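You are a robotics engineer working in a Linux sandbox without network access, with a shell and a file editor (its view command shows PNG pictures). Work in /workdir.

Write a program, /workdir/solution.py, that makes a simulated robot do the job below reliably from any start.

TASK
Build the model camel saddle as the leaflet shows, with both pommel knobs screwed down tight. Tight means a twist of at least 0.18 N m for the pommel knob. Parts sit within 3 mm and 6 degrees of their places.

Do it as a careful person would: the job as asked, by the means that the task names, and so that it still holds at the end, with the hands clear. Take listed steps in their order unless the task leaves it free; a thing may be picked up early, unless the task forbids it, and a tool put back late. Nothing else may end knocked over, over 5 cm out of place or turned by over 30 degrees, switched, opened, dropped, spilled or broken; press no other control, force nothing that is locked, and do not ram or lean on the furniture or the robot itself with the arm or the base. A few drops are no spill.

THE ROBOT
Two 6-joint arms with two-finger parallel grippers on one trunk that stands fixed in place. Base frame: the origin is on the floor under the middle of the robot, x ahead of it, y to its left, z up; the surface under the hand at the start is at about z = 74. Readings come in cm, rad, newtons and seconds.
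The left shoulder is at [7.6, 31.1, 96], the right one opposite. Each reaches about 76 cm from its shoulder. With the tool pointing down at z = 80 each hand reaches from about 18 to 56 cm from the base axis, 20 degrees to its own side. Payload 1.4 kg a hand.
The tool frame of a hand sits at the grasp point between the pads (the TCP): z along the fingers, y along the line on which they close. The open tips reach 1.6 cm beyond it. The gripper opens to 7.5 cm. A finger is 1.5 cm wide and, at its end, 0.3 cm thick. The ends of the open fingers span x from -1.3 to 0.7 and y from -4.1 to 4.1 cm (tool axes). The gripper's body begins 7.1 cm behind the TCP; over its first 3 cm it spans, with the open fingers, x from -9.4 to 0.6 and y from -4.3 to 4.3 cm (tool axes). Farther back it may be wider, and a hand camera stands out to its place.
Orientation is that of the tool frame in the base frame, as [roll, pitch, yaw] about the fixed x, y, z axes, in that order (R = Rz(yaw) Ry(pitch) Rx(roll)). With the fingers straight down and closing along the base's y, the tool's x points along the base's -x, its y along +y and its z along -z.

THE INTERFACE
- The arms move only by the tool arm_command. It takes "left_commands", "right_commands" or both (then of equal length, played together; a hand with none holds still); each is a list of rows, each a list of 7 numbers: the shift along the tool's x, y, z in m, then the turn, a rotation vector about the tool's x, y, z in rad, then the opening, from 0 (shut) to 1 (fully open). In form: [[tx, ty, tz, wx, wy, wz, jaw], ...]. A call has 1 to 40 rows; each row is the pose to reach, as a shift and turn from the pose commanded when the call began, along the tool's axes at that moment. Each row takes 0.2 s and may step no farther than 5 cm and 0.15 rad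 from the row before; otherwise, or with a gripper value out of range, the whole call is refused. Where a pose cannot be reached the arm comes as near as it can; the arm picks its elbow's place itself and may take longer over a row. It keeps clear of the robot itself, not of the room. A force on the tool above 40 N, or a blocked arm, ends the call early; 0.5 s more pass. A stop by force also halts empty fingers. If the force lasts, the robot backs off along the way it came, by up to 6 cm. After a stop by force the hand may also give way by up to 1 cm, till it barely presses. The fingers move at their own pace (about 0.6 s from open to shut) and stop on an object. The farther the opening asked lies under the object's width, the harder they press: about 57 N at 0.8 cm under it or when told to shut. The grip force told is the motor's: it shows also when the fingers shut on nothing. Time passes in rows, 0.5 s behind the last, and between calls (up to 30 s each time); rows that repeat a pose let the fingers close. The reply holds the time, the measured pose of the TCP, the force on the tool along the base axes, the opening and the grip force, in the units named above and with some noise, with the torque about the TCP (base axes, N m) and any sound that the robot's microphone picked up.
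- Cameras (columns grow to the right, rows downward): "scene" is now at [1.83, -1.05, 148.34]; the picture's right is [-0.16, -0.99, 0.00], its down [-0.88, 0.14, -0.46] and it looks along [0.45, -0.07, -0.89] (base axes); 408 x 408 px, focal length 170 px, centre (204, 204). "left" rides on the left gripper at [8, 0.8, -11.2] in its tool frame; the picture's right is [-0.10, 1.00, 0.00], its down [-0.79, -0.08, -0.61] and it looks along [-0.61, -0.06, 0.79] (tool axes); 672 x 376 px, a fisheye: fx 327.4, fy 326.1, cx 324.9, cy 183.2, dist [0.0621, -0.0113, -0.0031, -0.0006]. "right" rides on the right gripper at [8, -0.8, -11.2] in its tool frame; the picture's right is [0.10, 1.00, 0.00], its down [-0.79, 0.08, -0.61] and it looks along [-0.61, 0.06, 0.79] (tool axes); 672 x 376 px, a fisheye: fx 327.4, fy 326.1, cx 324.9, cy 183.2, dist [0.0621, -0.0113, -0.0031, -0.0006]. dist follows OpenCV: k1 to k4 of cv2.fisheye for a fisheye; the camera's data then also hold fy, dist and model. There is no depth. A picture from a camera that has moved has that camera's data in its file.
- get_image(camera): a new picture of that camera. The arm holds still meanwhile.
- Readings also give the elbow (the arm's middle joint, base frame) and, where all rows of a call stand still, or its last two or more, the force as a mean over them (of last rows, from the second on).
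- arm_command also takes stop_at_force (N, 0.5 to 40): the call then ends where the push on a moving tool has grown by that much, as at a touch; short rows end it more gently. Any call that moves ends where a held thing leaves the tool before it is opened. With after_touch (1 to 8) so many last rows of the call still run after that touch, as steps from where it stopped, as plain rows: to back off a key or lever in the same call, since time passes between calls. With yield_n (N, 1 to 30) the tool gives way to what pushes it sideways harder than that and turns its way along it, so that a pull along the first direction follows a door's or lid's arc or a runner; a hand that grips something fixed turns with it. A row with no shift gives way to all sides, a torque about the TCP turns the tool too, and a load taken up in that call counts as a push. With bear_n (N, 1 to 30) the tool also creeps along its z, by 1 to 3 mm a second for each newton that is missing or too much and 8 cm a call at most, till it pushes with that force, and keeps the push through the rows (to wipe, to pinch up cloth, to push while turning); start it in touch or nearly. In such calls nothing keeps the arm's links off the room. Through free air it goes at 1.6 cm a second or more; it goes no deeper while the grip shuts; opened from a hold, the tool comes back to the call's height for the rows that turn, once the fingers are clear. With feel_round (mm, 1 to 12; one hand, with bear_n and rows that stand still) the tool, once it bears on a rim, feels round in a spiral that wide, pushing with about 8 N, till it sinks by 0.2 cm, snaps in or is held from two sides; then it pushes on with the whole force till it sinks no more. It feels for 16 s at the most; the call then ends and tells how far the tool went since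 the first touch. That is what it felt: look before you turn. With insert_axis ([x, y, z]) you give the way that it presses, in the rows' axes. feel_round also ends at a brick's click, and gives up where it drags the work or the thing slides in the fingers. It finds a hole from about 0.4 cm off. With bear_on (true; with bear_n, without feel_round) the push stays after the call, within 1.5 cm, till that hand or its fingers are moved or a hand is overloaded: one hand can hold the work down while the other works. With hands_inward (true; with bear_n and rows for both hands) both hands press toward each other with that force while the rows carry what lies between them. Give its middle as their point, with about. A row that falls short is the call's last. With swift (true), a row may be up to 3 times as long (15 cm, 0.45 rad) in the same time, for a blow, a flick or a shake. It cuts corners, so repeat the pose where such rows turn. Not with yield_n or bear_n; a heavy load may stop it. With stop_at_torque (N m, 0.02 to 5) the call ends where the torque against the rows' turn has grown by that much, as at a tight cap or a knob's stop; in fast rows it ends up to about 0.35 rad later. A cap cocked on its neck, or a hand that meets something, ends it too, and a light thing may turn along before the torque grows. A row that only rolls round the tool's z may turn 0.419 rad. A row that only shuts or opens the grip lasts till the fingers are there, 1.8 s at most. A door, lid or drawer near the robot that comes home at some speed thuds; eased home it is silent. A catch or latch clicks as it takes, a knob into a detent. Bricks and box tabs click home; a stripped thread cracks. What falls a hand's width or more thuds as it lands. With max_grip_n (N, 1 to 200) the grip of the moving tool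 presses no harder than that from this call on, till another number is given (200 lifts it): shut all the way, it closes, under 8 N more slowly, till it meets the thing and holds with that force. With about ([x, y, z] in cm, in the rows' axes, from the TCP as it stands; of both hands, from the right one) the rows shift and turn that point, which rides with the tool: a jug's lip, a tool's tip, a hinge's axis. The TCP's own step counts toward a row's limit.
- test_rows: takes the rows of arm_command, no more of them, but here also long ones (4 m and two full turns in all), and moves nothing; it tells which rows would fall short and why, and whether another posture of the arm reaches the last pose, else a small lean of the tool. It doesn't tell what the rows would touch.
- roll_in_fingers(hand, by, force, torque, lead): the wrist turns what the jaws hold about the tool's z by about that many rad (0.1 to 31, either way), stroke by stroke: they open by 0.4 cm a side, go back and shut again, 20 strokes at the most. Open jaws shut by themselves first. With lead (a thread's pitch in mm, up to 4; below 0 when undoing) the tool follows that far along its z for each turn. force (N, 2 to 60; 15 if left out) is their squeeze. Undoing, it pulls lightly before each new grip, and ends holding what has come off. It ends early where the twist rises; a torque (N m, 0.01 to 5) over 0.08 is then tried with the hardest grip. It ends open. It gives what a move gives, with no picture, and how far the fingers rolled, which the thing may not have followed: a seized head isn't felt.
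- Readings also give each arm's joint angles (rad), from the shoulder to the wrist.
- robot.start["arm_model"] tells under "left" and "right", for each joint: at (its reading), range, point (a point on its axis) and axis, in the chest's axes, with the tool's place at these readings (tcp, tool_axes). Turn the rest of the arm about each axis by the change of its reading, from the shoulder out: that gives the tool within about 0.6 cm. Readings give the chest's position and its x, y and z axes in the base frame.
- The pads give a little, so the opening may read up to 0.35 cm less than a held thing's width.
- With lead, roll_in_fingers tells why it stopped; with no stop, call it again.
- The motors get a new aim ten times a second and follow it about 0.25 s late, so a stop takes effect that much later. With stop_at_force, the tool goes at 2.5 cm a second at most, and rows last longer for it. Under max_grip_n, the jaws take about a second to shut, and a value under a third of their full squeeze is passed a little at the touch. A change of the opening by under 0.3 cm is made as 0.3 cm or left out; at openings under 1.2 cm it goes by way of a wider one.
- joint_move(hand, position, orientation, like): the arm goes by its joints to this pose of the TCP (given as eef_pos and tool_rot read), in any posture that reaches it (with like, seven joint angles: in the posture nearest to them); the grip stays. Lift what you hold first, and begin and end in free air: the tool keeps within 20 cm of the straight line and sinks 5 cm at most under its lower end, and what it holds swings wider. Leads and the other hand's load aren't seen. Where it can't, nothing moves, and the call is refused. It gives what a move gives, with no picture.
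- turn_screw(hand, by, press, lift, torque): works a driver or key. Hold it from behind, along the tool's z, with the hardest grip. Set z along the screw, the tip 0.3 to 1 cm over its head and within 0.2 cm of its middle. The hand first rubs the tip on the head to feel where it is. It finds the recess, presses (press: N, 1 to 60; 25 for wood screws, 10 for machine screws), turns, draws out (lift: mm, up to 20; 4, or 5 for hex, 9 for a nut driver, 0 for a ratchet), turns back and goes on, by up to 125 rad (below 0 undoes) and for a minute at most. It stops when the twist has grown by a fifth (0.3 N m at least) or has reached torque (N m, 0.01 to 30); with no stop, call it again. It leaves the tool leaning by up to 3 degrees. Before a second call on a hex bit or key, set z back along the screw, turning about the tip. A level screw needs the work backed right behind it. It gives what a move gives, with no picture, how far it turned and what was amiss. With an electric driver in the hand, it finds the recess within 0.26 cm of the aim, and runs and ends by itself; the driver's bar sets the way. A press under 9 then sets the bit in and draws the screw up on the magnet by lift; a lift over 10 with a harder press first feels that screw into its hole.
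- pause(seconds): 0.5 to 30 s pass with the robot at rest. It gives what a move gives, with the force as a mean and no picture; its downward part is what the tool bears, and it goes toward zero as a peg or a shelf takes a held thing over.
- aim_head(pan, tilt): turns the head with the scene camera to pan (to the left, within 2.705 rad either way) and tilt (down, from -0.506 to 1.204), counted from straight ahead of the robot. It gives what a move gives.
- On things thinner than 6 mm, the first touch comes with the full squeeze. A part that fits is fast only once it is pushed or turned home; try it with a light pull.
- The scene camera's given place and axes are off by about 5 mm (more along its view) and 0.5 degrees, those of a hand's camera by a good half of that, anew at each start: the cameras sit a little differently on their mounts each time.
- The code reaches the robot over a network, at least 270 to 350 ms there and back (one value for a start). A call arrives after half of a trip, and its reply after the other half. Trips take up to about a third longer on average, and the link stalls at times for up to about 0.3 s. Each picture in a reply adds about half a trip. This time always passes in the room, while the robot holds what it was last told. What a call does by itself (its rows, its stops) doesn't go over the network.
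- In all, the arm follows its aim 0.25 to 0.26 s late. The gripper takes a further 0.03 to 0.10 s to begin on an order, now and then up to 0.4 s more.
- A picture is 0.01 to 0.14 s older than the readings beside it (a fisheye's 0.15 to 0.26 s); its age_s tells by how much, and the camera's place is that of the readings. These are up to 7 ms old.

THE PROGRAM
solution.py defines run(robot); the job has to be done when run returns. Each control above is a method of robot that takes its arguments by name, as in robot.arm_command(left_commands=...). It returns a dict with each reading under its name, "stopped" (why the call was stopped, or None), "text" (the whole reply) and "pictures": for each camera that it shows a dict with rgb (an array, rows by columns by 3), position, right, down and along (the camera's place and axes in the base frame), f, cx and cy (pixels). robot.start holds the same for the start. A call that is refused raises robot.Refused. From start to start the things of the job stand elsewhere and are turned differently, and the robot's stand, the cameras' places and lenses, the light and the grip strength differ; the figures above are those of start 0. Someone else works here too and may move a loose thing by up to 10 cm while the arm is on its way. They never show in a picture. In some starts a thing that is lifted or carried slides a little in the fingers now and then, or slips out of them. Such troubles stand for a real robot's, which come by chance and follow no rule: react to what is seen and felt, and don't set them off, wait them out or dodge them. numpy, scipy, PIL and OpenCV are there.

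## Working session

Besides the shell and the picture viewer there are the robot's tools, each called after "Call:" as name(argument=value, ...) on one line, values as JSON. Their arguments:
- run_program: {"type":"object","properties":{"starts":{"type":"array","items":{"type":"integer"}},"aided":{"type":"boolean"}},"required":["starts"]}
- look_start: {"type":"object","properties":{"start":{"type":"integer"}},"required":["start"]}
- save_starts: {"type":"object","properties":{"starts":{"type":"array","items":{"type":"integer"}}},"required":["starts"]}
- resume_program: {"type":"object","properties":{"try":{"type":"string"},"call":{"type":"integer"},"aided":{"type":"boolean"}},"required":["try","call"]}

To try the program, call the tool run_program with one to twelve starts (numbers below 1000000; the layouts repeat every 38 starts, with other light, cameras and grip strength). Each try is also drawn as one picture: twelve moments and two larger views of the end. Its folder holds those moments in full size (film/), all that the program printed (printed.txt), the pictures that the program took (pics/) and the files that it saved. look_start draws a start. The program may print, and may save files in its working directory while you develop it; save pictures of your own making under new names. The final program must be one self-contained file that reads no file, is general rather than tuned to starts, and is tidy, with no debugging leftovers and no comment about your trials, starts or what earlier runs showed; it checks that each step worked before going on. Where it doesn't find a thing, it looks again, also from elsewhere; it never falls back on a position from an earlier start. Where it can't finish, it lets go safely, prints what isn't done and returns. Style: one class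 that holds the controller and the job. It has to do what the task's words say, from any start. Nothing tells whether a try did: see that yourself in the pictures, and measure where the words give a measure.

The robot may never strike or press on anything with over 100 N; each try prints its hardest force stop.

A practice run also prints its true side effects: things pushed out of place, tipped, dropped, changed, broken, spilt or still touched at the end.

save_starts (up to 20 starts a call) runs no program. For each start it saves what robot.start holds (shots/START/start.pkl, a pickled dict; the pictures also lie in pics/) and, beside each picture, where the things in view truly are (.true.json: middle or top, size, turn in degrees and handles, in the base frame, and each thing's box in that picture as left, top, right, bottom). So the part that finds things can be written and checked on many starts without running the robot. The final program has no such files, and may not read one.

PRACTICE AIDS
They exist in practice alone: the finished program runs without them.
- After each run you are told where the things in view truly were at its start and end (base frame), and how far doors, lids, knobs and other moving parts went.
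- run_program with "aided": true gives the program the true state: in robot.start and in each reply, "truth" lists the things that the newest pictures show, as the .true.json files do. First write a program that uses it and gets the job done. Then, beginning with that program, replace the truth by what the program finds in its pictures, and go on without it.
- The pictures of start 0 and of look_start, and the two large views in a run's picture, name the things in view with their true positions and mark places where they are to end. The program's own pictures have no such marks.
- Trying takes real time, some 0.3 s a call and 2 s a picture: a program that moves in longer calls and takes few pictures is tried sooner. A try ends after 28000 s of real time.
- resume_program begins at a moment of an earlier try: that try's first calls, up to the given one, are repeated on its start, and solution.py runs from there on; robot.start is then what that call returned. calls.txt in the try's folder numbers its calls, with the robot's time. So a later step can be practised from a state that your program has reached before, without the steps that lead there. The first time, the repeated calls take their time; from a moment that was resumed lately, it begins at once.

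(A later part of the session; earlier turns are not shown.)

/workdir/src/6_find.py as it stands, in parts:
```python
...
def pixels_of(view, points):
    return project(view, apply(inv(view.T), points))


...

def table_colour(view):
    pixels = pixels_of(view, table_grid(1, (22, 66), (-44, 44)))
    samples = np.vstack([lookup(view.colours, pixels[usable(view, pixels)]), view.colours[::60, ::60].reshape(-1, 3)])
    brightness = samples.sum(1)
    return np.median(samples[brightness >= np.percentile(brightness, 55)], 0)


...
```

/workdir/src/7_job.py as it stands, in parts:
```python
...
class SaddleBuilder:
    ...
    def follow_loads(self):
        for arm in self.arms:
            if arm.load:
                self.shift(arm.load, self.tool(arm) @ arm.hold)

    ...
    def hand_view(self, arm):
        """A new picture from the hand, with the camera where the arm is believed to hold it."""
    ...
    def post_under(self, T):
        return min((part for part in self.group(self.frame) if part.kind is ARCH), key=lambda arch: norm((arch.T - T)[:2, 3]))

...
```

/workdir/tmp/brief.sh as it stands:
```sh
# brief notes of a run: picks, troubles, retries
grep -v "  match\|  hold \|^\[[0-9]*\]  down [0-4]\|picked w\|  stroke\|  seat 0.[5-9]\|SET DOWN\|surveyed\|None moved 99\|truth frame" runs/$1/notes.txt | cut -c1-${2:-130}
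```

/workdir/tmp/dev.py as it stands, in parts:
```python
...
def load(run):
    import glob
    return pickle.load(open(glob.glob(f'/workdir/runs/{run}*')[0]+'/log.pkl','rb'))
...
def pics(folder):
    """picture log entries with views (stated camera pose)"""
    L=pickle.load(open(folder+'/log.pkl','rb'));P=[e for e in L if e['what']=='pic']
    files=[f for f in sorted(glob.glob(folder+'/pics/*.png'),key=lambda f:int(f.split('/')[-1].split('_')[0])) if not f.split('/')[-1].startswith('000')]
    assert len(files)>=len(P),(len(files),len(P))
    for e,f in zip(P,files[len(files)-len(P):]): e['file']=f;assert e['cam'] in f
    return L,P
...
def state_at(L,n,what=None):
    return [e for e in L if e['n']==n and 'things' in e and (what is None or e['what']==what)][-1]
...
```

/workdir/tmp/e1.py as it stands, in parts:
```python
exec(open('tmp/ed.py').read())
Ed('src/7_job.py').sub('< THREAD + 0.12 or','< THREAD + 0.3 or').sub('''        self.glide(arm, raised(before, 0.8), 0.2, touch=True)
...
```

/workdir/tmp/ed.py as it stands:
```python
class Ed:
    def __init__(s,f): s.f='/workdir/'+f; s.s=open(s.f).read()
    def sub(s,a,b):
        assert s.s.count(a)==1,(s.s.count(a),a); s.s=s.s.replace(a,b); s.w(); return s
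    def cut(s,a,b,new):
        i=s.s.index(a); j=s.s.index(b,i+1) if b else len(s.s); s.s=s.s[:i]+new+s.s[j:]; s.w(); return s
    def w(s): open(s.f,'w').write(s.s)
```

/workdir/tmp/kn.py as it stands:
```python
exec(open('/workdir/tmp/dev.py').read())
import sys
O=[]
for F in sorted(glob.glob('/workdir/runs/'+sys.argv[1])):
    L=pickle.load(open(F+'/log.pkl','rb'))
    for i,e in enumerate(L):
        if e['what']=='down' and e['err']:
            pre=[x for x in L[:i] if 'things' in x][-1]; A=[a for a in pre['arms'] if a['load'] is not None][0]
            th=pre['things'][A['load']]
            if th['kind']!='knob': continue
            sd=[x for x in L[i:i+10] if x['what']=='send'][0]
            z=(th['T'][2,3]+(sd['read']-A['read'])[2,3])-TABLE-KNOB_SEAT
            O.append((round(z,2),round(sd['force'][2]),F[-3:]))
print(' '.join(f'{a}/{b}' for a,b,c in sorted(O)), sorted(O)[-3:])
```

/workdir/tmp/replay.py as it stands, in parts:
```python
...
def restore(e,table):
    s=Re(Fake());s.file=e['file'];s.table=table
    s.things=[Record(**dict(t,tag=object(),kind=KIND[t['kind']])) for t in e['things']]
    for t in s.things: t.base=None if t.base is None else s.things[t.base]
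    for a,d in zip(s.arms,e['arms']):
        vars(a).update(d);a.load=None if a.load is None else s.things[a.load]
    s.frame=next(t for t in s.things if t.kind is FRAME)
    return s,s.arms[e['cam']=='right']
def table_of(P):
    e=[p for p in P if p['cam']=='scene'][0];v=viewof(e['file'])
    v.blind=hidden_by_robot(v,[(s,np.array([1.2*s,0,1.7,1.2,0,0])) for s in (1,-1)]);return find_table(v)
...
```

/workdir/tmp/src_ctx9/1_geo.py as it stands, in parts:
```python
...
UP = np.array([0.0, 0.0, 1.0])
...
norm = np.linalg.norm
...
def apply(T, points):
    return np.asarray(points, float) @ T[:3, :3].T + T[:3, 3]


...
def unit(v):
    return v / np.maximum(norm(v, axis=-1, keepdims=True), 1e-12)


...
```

View /workdir/pics/a553.png

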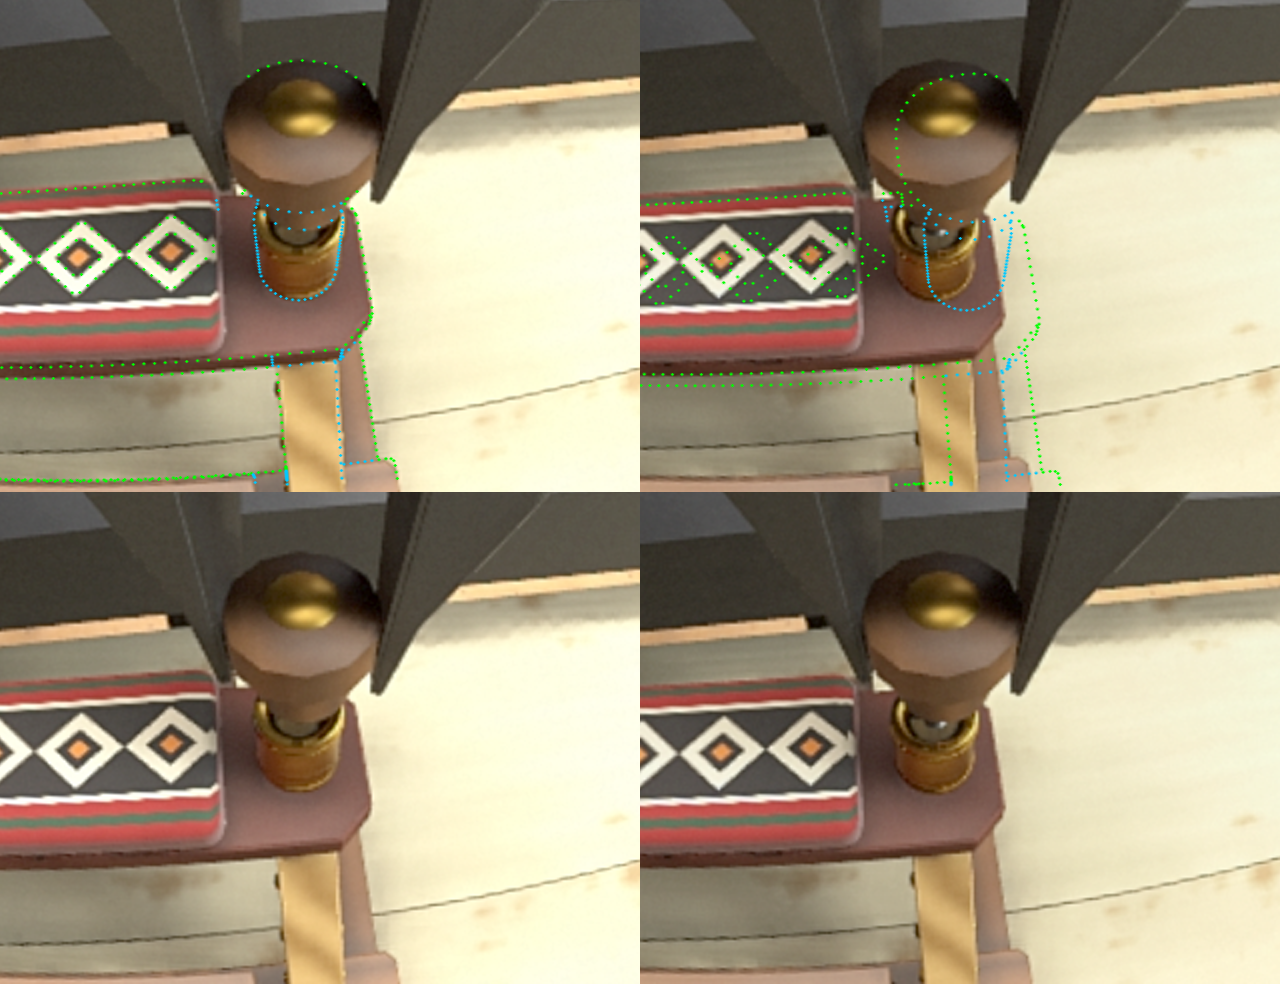

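```bash
cd /workdir && python3 - <<'E'
exec(open('tmp/ed.py').read())
e=Ed('src/6_find.py')
e.sub('''def table_colour(view):''','''def drift(first, second, pixel, size=22, reach=20):
    """By how many pixels the patch round a pixel has moved from one picture to the other."""
    patch, field = (cv2.getRectSubPix(view.rgb, (2 * half + 1,) * 2, tuple(map(float, pixel)))
                    for view, half in ((first, size), (second, size + reach)))
    return np.subtract(cv2.minMaxLoc(cv2.matchTemplate(field, patch, cv2.TM_CCOEFF_NORMED))[3], reach)


def table_colour(view):''')
E
cat > tmp/pull.py <<'E'
exec(open('tmp/replay.py').read().split("if __name__")[0])
import re
for d in sorted(glob.glob('runs/03[0136]_*')):
    N=[(int(m[1]),m[2]) for m in re.finditer(r'\[(\d+)\]   pull (.*)',open(d+'/notes.txt').read())]
    if not N: continue
    L,P=pics(d);tab=table_of(P)
    for n,txt in N:
        a,b=[p for p in P if p['n']<=n][-2:];V=[]
        for e in (dict(state_at(L,a['n']),file=a['file'],cam=a['cam']),b):
            s,arm=restore(e,tab);V.append(s.hand_view(arm))
        s.follow_loads();post=s.post_under(arm.load.T)
        mark=apply(post.T,12.5*UP);mark+=1.3*unit((V[0].T[:3,3]-mark)*[1,1,0])
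        p,q=(pixels_of(v,mark) for v in V);m=drift(*V,p)
        gaps=[]
        for e in (a,b):
            z={t['name']:t['centre'][2] for t in e['truth'] if norm(t['centre'][:2]-post.T[:2,3])<3};gaps.append(z['pommel knob']-z.get('pommel collar',0))
        print(d[-3:],n,txt[:5],'expected',q-p,'measured',m,'ratio %.2f'%(m@(q-p)/((q-p)@(q-p))),'rise %.2f'%(V[1].T-V[0].T)[2,3],'true gap change %.1f'%(gaps[1]-gaps[0]))
E
python3 tmp/pull.py; python3 tmp/kn.py '03[0136]_*'
```

```text
441 688 False expected [ 2.32 -1.15] measured [ 2 -1] ratio 0.86 rise 0.67 true gap change 0.5
441 708 False expected [3.66 0.26] measured [4 1] ratio 1.11 rise 0.59 true gap change 0.5
445 389 True  expected [-1.47 -0.04] measured [0 5] ratio -0.10 rise 0.29 true gap change -0.4
445 672 False expected [6.25 1.91] measured [9 3] ratio 1.45 rise 0.53 true gap change 0.4
445 688 False expected [1.92 3.06] measured [4 5] ratio 1.76 rise -0.05 true gap change -0.2
445 706 False expected [6.03 1.78] measured [7 2] ratio 1.16 rise 0.19 true gap change 0.1
445 724 False expected [ 5.07 -1.5 ] measured [ 4 -1] ratio 0.78 rise 0.84 true gap change 0.8
445 741 True  expected [0.36 1.  ] measured [-2  0] ratio -0.64 rise 0.02 true gap change -0.5
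461 566 False expected [ 1.11 -0.35] measured [1 2] ratio 0.31 rise -0.19 true gap change -0.5
467 694 False expected [0.95 1.86] measured [2 0] ratio 0.44 rise 0.79 true gap change 0.7
467 711 False expected [ 1.97 -0.85] measured [2 0] ratio 0.86 rise 0.66 true gap change 0.6
467 728 False expected [-0.92 -2.89] measured [ 0 -4] ratio 1.26 rise 0.74 true gap change 0.6
467 745 False expected [ 2.81 -2.3 ] measured [ 2 -2] ratio 0.77 rise 0.53 true gap change 0.4
467 763 True  expected [-0.97 -0.1 ] measured [1 1] ratio -1.12 rise -0.04 true gap change -0.4
472 653 False expected [6.34 0.16] measured [ 6 -1] ratio 0.94 rise 0.54 true gap change 0.5
478 672 False expected [1.2  0.57] measured [1 1] ratio 1.00 rise 0.36 true gap change 0.3
508 722 False expected [ 7.8  -1.58] measured [ 7 -1] ratio 0.89 rise 0.67 true gap change 0.6
553 717 True  expected [ 2.55 -0.96] measured [ 2 -1] ratio 0.82 rise 0.65 true gap change 0.7
567 670 False expected [-2.35 -1.5 ] measured [-2 -2] ratio 0.99 rise 0.77 true gap change 0.7
0.54/2 0.56/4 0.56/4 0.56/5 0.57/3 0.57/4 0.58/0 0.58/3 0.58/3 0.58/4 0.58/6 0.58/9 0.59/2 0.59/4 0.59/4 0.59/5 0.59/5 0.59/5 0.59/5 0.59/7 0.59/7 0.6/2 0.6/4 0.6/4 0.6/5 0.61/3 0.61/4 0.61/6 0.62/2 0.62/3 0.62/5 0.63/3 0.63/3 0.63/4 0.63/5 0.63/7 0.63/7 0.64/3 0.64/3 0.64/3 0.64/5 0.64/5 0.65/4 0.65/6 0.65/6 0.66/4 0.66/4 0.66/4 0.66/5 0.66/5 0.66/5 0.66/6 0.66/7 0.67/4 0.67/7 0.67/7 0.68/2 0.68/4 0.68/4 0.68/5 0.68/6 0.69/5 0.69/5 0.69/6 0.69/6 0.69/6 0.7/1 0.7/6 0.7/6 0.71/5 0.71/6 0.72/6 0.72/6 0.73/3 0.73/5 0.73/5 0.73/5 0.73/6 0.73/7 0.74/4 0.74/4 0.76/6 0.77/4 0.77/4 0.77/4 0.77/6 0.78/4 0.78/6 0.78/8 0.8/6 0.82/6 1.07/5 1.07/6 1.09/7 1.09/10 1.12/6 1.13/7 1.15/7 1.15/9 1.15/10 1.15/10 1.18/10 [(np.float64(1.15), 10, '445'), (np.float64(1.15), 10, '567'),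 (np.float64(1.18), 10, '467')]
```

```bash
cd /workdir && bash tmp/brief.sh 036_start563 150 | grep -v "moved 99" | head -40; echo; grep " down \|BLOCKED" runs/036_start563/notes.txt | grep true | awk -F'[][]' '$2>=200 && $2<=720' | cut -c1-140; bash tmp/brief.sh 036_start564 170 | grep -B1 -A1 TROUBLE;  bash tmp/brief.sh 036_start568 150 | grep -B1 -A2 TROUBLE
```

```text
[13] calib l [-0.12  0.    0.11] err [ 0.1  0.2 -0.1 -2.2 -1.9 -2.5]
[24] calib r [ 0.2  -0.05  0.1 ] err [ 0.6 -0.1 -0.   0.3  3.8  2.7]
[34] PICK r knob [ 36. -20.] at [0. 0.] pitch 0 yaw 23 cost 0.4
[58] PICK r knob [41. -5.] at [0. 0.] pitch 0 yaw 23 cost 0.4
[84] PICK l frame [52.  9.] at [0. 6.] pitch 20 yaw 0 cost 1.9
[113] PICK r side lattice [ 58. -21.] at [-1.5  0. ] pitch 20 yaw 0 cost 0.6
[134]   hold* side lattice 0.68 0.56 n62 c3 [-0.36 -0.05  0.47 -0.19  0.8   0.06] true-believed [ 0.27  0.01 -0.27] yaw -0.3 tilt 1/1.0
[136]   hold* side lattice 0.72 0.71 n70 c4 [ 0.39  0.09 -0.27  0.25 -0.89 -0.19] true-believed [-0.08 -0.08  0.08] yaw 0.4 tilt 2/1.2
[153] PICK r side lattice [ 63. -24.] at [-1.5  0. ] pitch 40 yaw 0 cost 1.6
[201] PICK l arch [42. 26.] at [0. 0.] pitch 15 yaw 180 cost 0.5
[251] PICK l arch [42. 32.] at [0. 0.] pitch 30 yaw -150 cost 2.8
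[390]   hold* arch 0.70 0.59 n162 c3 [ 1.05  0.61  0.07  2.3  -4.08  0.59] true-believed [-0.31 -0.26  0.09] yaw 1.4 tilt 1/0.3
[424] TROUBLE insert:1621 < insert:2155 < deliver:1663
[484] INSERT tries 3 true-believed [-0.24 -0.05 -0.13] yaw -0.9 tilt 2/0.1
[484] PICK l arch [42. 33.] at [0. 0.] pitch 30 yaw -150 cost 3.5
[586]  BLOCKED 0 more; miss [ 0.19 -0.17  0.81] [-0.76 -0.58  0.19] true-believed [-0.26 -0.2  -0.09] yaw 0.8 tilt 1/1.0
[635]  BLOCKED -1 more; miss [ 0.15 -0.24  0.91] [-0.9  -0.68 -0.17] true-believed [-0.19 -0.33 -0.1 ] yaw 1.2 tilt 1/1.1
[637] TROUBLE insert:1621 < insert:2155 < deliver:1663
[675] INSERT tries 2 true-believed [-0.18 -0.18 -0.08] yaw 0.1 tilt 1/0.3
[675] PICK l arch [42. 33.] at [0. 0.] pitch 30 yaw -150 cost 3.2
[715] PICK r seat [ 37. -34.] at [ 3. -0.] pitch 0 yaw 180 cost 0.8
[758] PICK r collar [30.  8.] at [0. 0.] pitch 0 yaw 45 cost 0.8
[800] PICK l collar [65. 30.] at [0. 0.] pitch 30 yaw 0 cost 1.9
[839] PICK r knob [ 48. -36.] at [0. 0.] pitch 0 yaw 23 cost -0.0
[1091] PICK r knob [ 48. -12.] at [0. 0.] pitch 0 yaw 0 cost 0.3

[244]  down 4 more; miss [0.04 0.03 0.07] [0.16 0.11 0.15] true-believed [-0.04  0.08 -0.05] yaw -0.1 tilt 1/0.2
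[291]  down 2 more; miss [0.09 0.02 0.21] [-0.02 -0.1  -0.09] true-believed [-0.12 -0.14 -0.08] yaw 1.1 tilt 0/0.1
[309]  down 1 more; miss [ 0.08 -0.05 -0.16] [-0.07 -0.08  0.16] true-believed [-0.15 -0.26 -0.11] yaw 0.8 tilt 0/0.1
[327]  down 1 more; miss [-0.01  0.02 -0.19] [ 0.04  0.01 -0.01] true-believed [-0.18 -0.25 -0.18] yaw 1.0 tilt 0/0.0
[343]  down 0 more; miss [ 0.02 -0.06 -0.15] [ 0.08  0.1  -0.08] true-believed [-0.2  -0.22 -0.12] yaw 1.1 tilt 0/0.1
[367]  down 4 more; miss [ 0.01 -0.06 -0.11] [-0.08  0.06 -0.01] true-believed [-0.23 -0.24 -0.16] yaw 1.0 tilt 1/0.1
[384]  down 0 more; miss [-0.04  0.05 -0.15] [-0.29  0.02 -0.19] true-believed [-0.23 -0.29 -0.12] yaw 1.2 tilt 1/0.3
[402]  down 1 more; miss [ 0.06  0.03 -0.05] [-0.23 -0.14  0.21] true-believed [-0.31 -0.27 -0.22] yaw 0.8 tilt 1/0.3
[420]  down 1 more; miss [-0.01 -0.05 -0.14] [-0.22 -0.1   0.09] true-believed [-0.33 -0.23 -0.13] yaw 0.9 tilt 1/0.2
[441]  down 0 more; miss [ 0.01 -0.06 -0.05] [ 0.06  0.06 -0.09] true-believed [-0.24 -0.05 -0.13] yaw -0.9 tilt 2/0.1
[457]  down 0 more; miss [ 0.07  0.   -0.18] [-0.1   0.18 -0.08] true-believed [-0.29 -0.1  -0.19] yaw -0.9 tilt 1/0.2
[477]  down 2 more; miss [ 0.03 -0.    0.2 ] [ 0.08 -0.06  0.04] true-believed [-0.26 -0.14 -0.17] yaw -1.0 tilt 1/0.1
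[519]  down 3 more; miss [ 0.09 -0.02  0.05] [ 0.07  0.11 -0.01] true-believed [-0.19 -0.17 -0.12] yaw 1.0 tilt 0/0.1
[537]  down 1 more; miss [ 0.06 -0.04  0.14] [-0.16 -0.03 -0.12] true-believed [-0.15 -0.18 -0.22] yaw 1.1 tilt 0/0.2
[553]  down 0 more; miss [ 0.07 -0.08 -0.2 ] [0.15 0.01 0.1 ] true-believed [-0.19 -0.18 -0.18] yaw 0.9 tilt 0/0.1
[569]  down 0 more; miss [-0.03 -0.06  0.06] [ 0.04 -0.09 -0.1 ] true-believed [-0.2  -0.26 -0.14] yaw 1.1 tilt 0/0.1
[586]  BLOCKED 0 more; miss [ 0.19 -0.17  0.81] [-0.76 -0.58  0.19] true-believed [-0.26 -0.2  -0.09] yaw 0.8 tilt 1/1.0
[602]  down 1 more; miss [ 0.06  0.03 -0.19] [-0.08 -0.05  0.09] true-believed [-0.13 -0.18 -0.09] yaw 0.9 tilt 0/0.1
[620]  down 1 more; miss [ 0.04 -0.    0.05] [0.14 0.08 0.28] true-believed [-0.21 -0.21 -0.12] yaw 0.7 tilt 1/0.2
[635]  BLOCKED -1 more; miss [ 0.15 -0.24  0.91] [-0.9  -0.68 -0.17] true-believed [-0.19 -0.33 -0.1 ] yaw 1.2 tilt 1/1.1
[652]  down 0 more; miss [ 0.01 -0.01 -0.2 ] [-0.13  0.29 -0.07] true-believed [-0.18 -0.18 -0.08] yaw 0.1 tilt 1/0.3
[668]  down 0 more; miss [ 0.03  0.03 -0.18] [ 0.16 -0.09  0.04] true-believed [-0.14 -0.03 -0.1 ] yaw -0.0 tilt 1/0.2
[708]  down 2 more; miss [-0.08 -0.03 -0.08] [ 0.29  0.16 -0.12] true-believed [-0.2  -0.13 -0.09] yaw 1.1 tilt 1/0.3
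[644] PICK r knob [ 43. -11.] at [0. 0.] pitch 0 yaw 23 cost 2.2
[695] TROUBLE send:990 < send:2077 < screw:1776 < insert:1624 < insert:2155 < deliver:1663
[328] PICK l collar [51. 32.] at [0. 0.] pitch 0 yaw 0 cost 1.1
[334] TROUBLE look:1172 < approach:1493 < reach_round:1531 < pick:1546 < pick:2118 < fetch:1961
[342] TROUBLE survey:1349 < survey:2133
[386] found collar [23.1 36.6] right moved 27.9 err 2.0
[386] PICK l collar [23. 37.] at [-0.7  0. ] pitch 128 yaw 0 cost 15.0
[392] TROUBLE look:1172 < approach:1493 < reach_round:1531 < pick:1546 < pick:2118 < stand_up:1933 < fetch:1953
[395] found collar [23.  37.9] left moved 1.7 err 0.3
[395] PICK r collar [26. 12.] at [0. 0.] pitch 30 yaw 68 cost 2.0
--
[478] PICK r knob [ 70. -27.] at [0. 0.] pitch 45 yaw 0 cost 1.7
[484] TROUBLE look:1172 < approach:1493 < reach_round:1531 < pick:1546 < pick:2118 < fetch:1958
[490] found knob [ 62.3 -21.9] right moved 9.6 err 0.6
[490] PICK r knob [ 62. -22.] at [0. 0.] pitch 30 yaw 0 cost 1.3
```

```bash
cd /workdir && wc -l src/*.py && grep -n "def " src/7_job.py && cat tmp/build.py && cat tmp/devjob.py
```

```text
   219 src/1_geo.py
   124 src/2_arm.py
   119 src/3_parts.py
   146 src/4_cam.py
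   118 src/5_fit.py
   144 src/6_find.py
  1173 src/7_job.py
  2043 total
25:def cost_of(option):
29:def falls_of(thing):
34:def regrip_cost(sort):
39:def apart(sites, site):
47:    def __init__(self, robot):
71:    def note(self, reply):
78:    def error_terms(self, arm, joints):
82:    def error_at(self, arm, read):
89:    def tool(self, arm):
92:    def as_read(self, arm, T, rounds=3):
99:    def joints(self, arm, T=None, rounds=3):
103:    def send(self, arm, path, touch=False, **options):
123:    def glide(self, arm, T, step=1.5, touch=False):
131:    def move(self, arm, T, step=1.5):
142:    def set_jaw(self, arm, width, squeeze=FIRM):
148:    def add(self, sort, base=None, local=np.eye(4)):
154:    def group(self, thing):
158:    def root(self, thing):
161:    def standing(self):
167:    def shift(self, thing, T):
172:    def follow_loads(self):
177:    def bodies(self, without=()):
183:    def held(self, arm):
187:    def hand(self, arm):
190:    def cloud(self, without=()):
197:    def picture(self, camera):
200:    def scene_view(self, pan, tilt):
207:    def hand_view(self, arm):
221:    def camera_span(self, arm):
227:    def match(self, view, things, search=0.0, least=0.0):
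277:    def count_diamonds(self, view, seat):
285:    def look(self, arm, thing, search=0.0, strict=False):
303:    def measure_hold(self, view):
312:        def fitted(hold, slide=0.05, sink=0.11, sway=0.025, start=0.0):
336:    def spot(self, view, thing, radius):
359:    def check_rest(self, view, thing):
367:    def vantages(self, arm):
378:    def in_sight(self, view, points):
385:    def overview(self, arms, points):
398:    def calibrate(self, arm):
402:        def bare(view):
424:    def views(self):
454:    def missing(self):
457:    def survey(self):
480:    def reach_cost(self, arm, tools, rise, least=MIN_SLACK):
491:    def best_turn(self, arm, hand, tools, costs, rise, cloud, limit=np.inf, least=MIN_ROOM):
505:    def reach_costs(self, arm, sort, source, target, turns=slice(None)):
519:    def rough_cost(self, sort, source, target):
524:    def plan(self, thing, source, target):
545:    def routes(self, start, goal, count):
556:    def room(self, arm, joints, hand, cloud, enough):
563:    def room_now(self, arm):
566:    def travel(self, arm, goal):
575:        def free(joints, margin):
586:    def parked(self, arm):
589:    def park(self, arm):
593:    def stand_for(self, arm, thing, goal):
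614:    def approach(self, arm, thing, goal):
634:    def come_down(self, arm, thing, goal, heights, within, lever=0.0):
655:    def reach_round(self, arm, thing, take):
662:    def shut_on(self, arm, thing, lean=0.0):
670:    def pick(self, plan, slot=None, errand=None):
685:    def let_go(self, arm, base, rise):
692:    def set_down(self, arm, target):
709:    def insert(self, arm, base, local):
714:        def goal():
717:        def lower(height, step):
723:        def enters():
729:        def sticks():
756:    def check_seat(self, view, thing):
764:    def post_under(self, T):
767:    def reach_with_load(self, arm, target, rise):
775:    def deliver(self, arm):
792:    def free_spots(self, thing, near, room=4.0):
803:    def put_away(self, arm):
818:    def lay_down(self, arm):
826:    def sweeps(self, arm, T):
837:    def widest_sweep(self, arm, T):
843:    def thread_holds(self, arm, post):
860:    def turning_cost(self, arm, T):
865:    def stroke(self, arm, start, axis, idle, careful):
887:    def screw(self, arm, knob, take):
910:    def screw_on(self, knob):
921:    def free_slots(self, sort):
925:    def loose(self, sort):
929:    def in_thought(self):
936:    def ways(self, sort):
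948:    def best_way(self, sort):
960:    def room_at(self, sites, thing):
965:    def movable(self):
968:    def moves_to_site(self):
979:    def rehearse(self, site, enough):
991:    def sites(self):
1017:    def choose_site(self):
1030:    def detour(self, thing, target, least):
1044:    def stand_up(self, thing):
1048:        def upright(source):
1062:    def draw_out(self, seat):
1076:    def fetch(self, sort):
1090:    def undone(self):
1095:    def work(self):
1121:    def retreat(self, arm):
1141:    def attempt(self, action, *arguments):
1155:    def build(self):
1172:def run(robot):
import sys,glob,re
parts=[open(f).read().rstrip('\n') for f in sorted(glob.glob('/workdir/src/[1-7]_*.py'))]+[open(f'/workdir/tmp/{a}.py').read() for a in sys.argv[1:]]
text='\n\n\n'.join(parts)+'\n'
if len(sys.argv)==1: text=re.sub(r' *self\.last_fit = .*\n','',text)
open('/workdir/solution.py','w').write(text)
compile(text,'s','exec')
import pickle, time, traceback
np.set_printoptions(precision=2, suppress=True, linewidth=200)
NAMES = {'saddle frame': FRAME, 'arch rack': ARCH_RACK, 'lattice rack': LATTICE_RACK, 'saddle seat': SEAT, 'pommel collar': COLLAR,
         'pommel knob': KNOB, 'side lattice': LATTICE, 'saddle arch': ARCH, 'leaflet': LEAFLET}
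def truthT(t): return pose([t['centre'][0], t['centre'][1], t['foot_top_z'][0]], rz(rad(t['yaw'])))
def six(T): return untwist(T) * [1, 1, 1, 57.3, 57.3, 57.3]
NOTES = open('notes.txt' if 'KIND_DEV' not in globals() else '/dev/null', 'w')
class Tap:
    def __init__(s, robot): s.r = robot; s.n = 0; s.start = robot.start; s.Refused = robot.Refused; s.last = robot.start; s.truth = robot.start.get('truth', [])
    def __getattr__(s, name):
        def f(**kw):
            r = getattr(s.r, name)(**kw); s.n += 1; s.last = r
            if r.get('truth'): s.truth = r['truth']
            return r
        return f
class Dev(SaddleBuilder):
    def __init__(s, robot):
        s.log = []; s.depth = 0; R = Tap(robot)
        if 'left' not in R.start.get('pictures', {}) or 'right' not in R.start['pictures']:
            R.start = dict(R.pause(seconds=1)); R.start['pictures'] = {}; R.start['truth'] = []
            for c in ('left', 'right', 'scene'):
                r = R.get_image(camera=c); R.start['pictures'].update(r['pictures']); R.start['truth'] += r.get('truth') or []
        super().__init__(R)
    def p(s, *a): print(f'[{s.robot.n}]', *a, file=NOTES, flush=True)
    def snap(s):
        return dict(arms=[dict(vars(a), load=None if a.load is None else s.things.index(a.load)) for a in s.arms],
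                    things=[dict(vars(t), tag=None, found=None, kind=t.kind.name, base=None if t.base is None else s.things.index(t.base)) for t in s.things])
    def send(s, arm, path, *a, **o):
        r = super().send(arm, path, *a, **o); poses = [tool_of(arm.side, path[-1])]
        odd = {k: v for k, v in r.items() if v and not k.startswith(('left_', 'right_', 'chest', 'head', 'time', 'text', 'truth', 'pictures')) and 'allow' not in k}
        s.log.append(dict(n=s.robot.n, what='send', arm=arm.name, goal=poses[-1], read=arm.read, aim=arm.aim, touch=bool(a and a[0] or o.get('touch')), last=path[-1] - path[max(len(path) - 6, 0)], force=r[arm.name + '_contact_force']))
        if VERBOSE > 2 or odd and not o.get("stop_at_torque"): s.p('  send', arm.name, len(poses), 'miss', six(pose(-poses[-1][:3, 3]) @ arm.read @ pose(R=poses[-1][:3, :3].T)), 'F', r[arm.name + '_contact_force'], 'w', arm.width, odd or '')
        return r
    def picture(s, camera):
        v = super().picture(camera)
        s.log.append(dict(n=s.robot.n, what='pic', cam=camera, truth=s.robot.last.get('truth'), **s.snap())); return v
    def match(s, view, things, *a):
        top = not s.depth; s.depth += 1; C = view.T; T0 = [t.T for t in things]; t0 = time.process_time()
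        try: super().match(view, things, *a)
        finally: s.depth -= 1
        if top:
            s.log.append(dict(n=s.robot.n, what='match', cam=view.T, **s.snap()))
            if VERBOSE > 1 or any(t.seen is False for t in things):
                s.p('  match', view.arm.name[0], 'cam', six(inv(C) @ view.T).round(1), ' '.join(f"{t.kind.name.replace(' ', '')[-7:]}{'' if t.seen else '!!'}:{t.found.share:.2f}/{t.found.worst:.2f}n{t.found.amount:.0f}d{norm((t.T - T)[:3, 3]):.1f}" for t, T in zip(things, T0) if t.seen is not None), f'{time.process_time() - t0:.1f}s')
    def held_error(s, a):
        """true place of the load less the believed one, in the load's axes, gauge taken from the nearest big thing"""
        s.bodies(); tr = s.robot.last.get('truth') or []; L = a.load
        c = [t for t in tr if NAMES.get(t['name']) is L.kind]
        ref = [(norm((o.T - L.T)[:2, 3]), o.T @ inv(min(truthT(t) @ o.kind.turns, key=lambda A: gap(A, o.T)[1]))) for o in s.standing() if not o.kind.round
               for t in tr if NAMES.get(t['name']) is o.kind and norm((truthT(t) - o.T)[:3, 3]) < 2]
        if not c: return ''
        G = min(ref, key=lambda r: r[0])[1] if ref else np.eye(4)
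        t = min(c, key=lambda t: norm((truthT(t) - L.T)[:3, 3])); C = L.kind.form.hull.middle
        return f"true-believed {apply(inv(L.T) @ G, t['centre']) - C} yaw {wrap(t['yaw'] - np.degrees(heading(inv(G) @ L.T)), 180) * (not L.kind.round):.1f} tilt {t['tilt']}/{np.degrees(np.arccos(min(L.T[2, 2], 1))):.1f}"
    def measure_hold(s, view):
        a = view.arm; H = a.hold; K = a.taken
        try: super().measure_hold(view)
        finally:
            f = s.last_fit
            if VERBOSE > 1 or norm((a.hold - H)[:3, 3]) > .25 or K is not a.taken: s.p('  hold' + '*' * (K is not a.taken), a.load.kind.name, f'{f.share:.2f} {f.worst:.2f} n{f.amount:.0f} c{f.cost:.0f}', six(inv(K) @ a.hold), s.held_error(a))
            s.log.append(dict(n=s.robot.n, what='hold', cam=view.T, **s.snap()))
    def come_down(s, arm, thing, goal, heights, *a):
        n = s.robot.n; ok = super().come_down(arm, thing, goal, heights, *a); G = raised(goal(), heights[-1]); T = s.tool(arm)
        s.log.append(dict(n=s.robot.n, what='down', more=(s.robot.n - n) // 2 - len(heights), err=s.held_error(arm) if arm.load else ''))
        if VERBOSE > 1 or (s.robot.n - n) // 2 - len(heights) > 4: s.p(' down' if ok else ' BLOCKED', (s.robot.n - n) // 2 - len(heights), 'more; miss', T[:3, 3] - G[:3, 3], six(T @ inv(G))[3:], s.held_error(arm) if arm.load else '')
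        return ok
    def pick(s, plan, slot=None, errand=None):
        arm, thing, take = plan.arm, plan.thing, plan.take
        s.p('PICK', arm.name[0], thing.kind.name, thing.T[:2, 3].round(), 'at', take[:2, 3].round(1), 'pitch', round(np.degrees(np.arccos(-take[2, 2]))), 'yaw', round(np.degrees(heading(take @ pose(R=DOWN)))), f'cost {plan.cost:.1f}')
        super().pick(plan, slot, errand)
        if VERBOSE > 1: s.p(' picked w', arm.width, 'error', six(s.error_at(arm, arm.read)))
    def spot(s, view, thing, radius):
        was = thing.lost; T = thing.T; super().spot(view, thing, radius)
        if thing.T is not T:
            c = [norm((truthT(t) - thing.T)[:3, 3]) for t in s.robot.truth if NAMES.get(t['name']) is thing.kind]
            if VERBOSE > 1 or was < 99 or c and min(c) > 2: s.p('found', thing.kind.name, thing.T[:2, 3].round(1), view.arm and view.arm.name, 'moved', round(min(norm((T - thing.T)[:3, 3]), 99), 1), 'err', c and round(min(c), 1))
    def calibrate(s, arm):
        M = arm.mount
        try: super().calibrate(arm)
        finally: s.p('calib', arm.name[0], six(inv(M) @ arm.mount)[:3], 'err', six(s.error_at(arm, arm.read)).round(1))
    def thread_holds(s, arm, post):
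        r = super().thread_holds(arm, post); a, b, rise = s.last_fit
        s.p(f'  pull {r} stayed {a.share:.2f} lifted {b.share:.2f} n{a.amount:.0f} rise {rise:.2f}', [round(t['foot_top_z'][0] - TABLE, 1) for t in s.robot.truth if t['name'] in ('saddle arch', 'pommel knob')]); return r
    def survey(s):
        super().survey(); s.p('surveyed')
    def check_seat(s, view, thing):
        T = thing.T
        try: super().check_seat(view, thing)
        finally:
            f = s.last_fit; s.log.append(dict(n=s.robot.n, what='seat', kind=thing.kind.name, share=f.share, dz=(f.poses[0] - T)[2, 3]))
            if VERBOSE > 1 or f.share < .45 or abs((f.poses[0] - T)[2, 3]) > .2: s.p(f'  seat {f.share:.2f} dz {(f.poses[0] - T)[2, 3]:.2f}')
    def attempt(s, action, *a):
        def g(*a):
            try: action(*a)
            except Exception as x:
                s.p('TROUBLE', " < ".join(f"{f.name}:{f.lineno}" for f in traceback.extract_tb(x.__traceback__)[::-1][:9] if f.name not in ('g', 'work')).replace('SaddleBuilder', '')); raise
        if action == s.retreat: return super().attempt(action, *a)
        return super().attempt(g, *a)
    def stroke(s, arm, start, axis, idle, careful):
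        r = super().stroke(arm, start, axis, idle, careful)
        if VERBOSE > 1 or r[1] > .08: s.p('  stroke', np.array(r), 'idle', np.array([np.median(idle), np.std(idle[:60]), len(idle)]), 'lag', np.degrees(joints_of(arm.side, arm.aim) - s.joints(arm))[5].round(1))
        return r
    def set_down(s, arm, target):
        s.p('SET DOWN', target[:3, 3], round(np.degrees(heading(target)))); super().set_down(arm, target)
    def insert(s, arm, base, local):
        n = len([e for e in s.log if e['what'] == 'down']); k = arm.load.kind
        super().insert(arm, base, local); D = [e for e in s.log if e['what'] == 'down'][n:]
        if k is not KNOB and len(D) > 1: s.p('INSERT tries', len(D), D[0]['err'])
    def show(s):
        tr = s.robot.truth; fr = [t for t in tr if t['name'] == 'saddle frame']
        if fr:
            B = inv(truthT(fr[0])); o = ''
            for t in tr:
                q = apply(B, [*t['centre'][:2], t['foot_top_z'][0]])
                if abs(q[0]) < 12 and abs(q[1]) < 8 and t is not fr[0]: o += f" {t['name'].split()[1]}{q} y{wrap(t['yaw'] - fr[0]['yaw'], 180):.0f} t{t['tilt']}"
            s.p(' truth frame', fr[0]['centre'][:2], fr[0]['yaw'], o)
    def build(s):
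        try: super().build()
        except Exception as x: s.p("FAILED", repr(x), " < ".join(f"{f.name}:{f.lineno}" for f in traceback.extract_tb(x.__traceback__)[::-1][:7]))
        finally: s.show(); pickle.dump(s.log, open('log.pkl', 'wb'))
def run(robot): Dev(robot).build()
VERBOSE = 1
```

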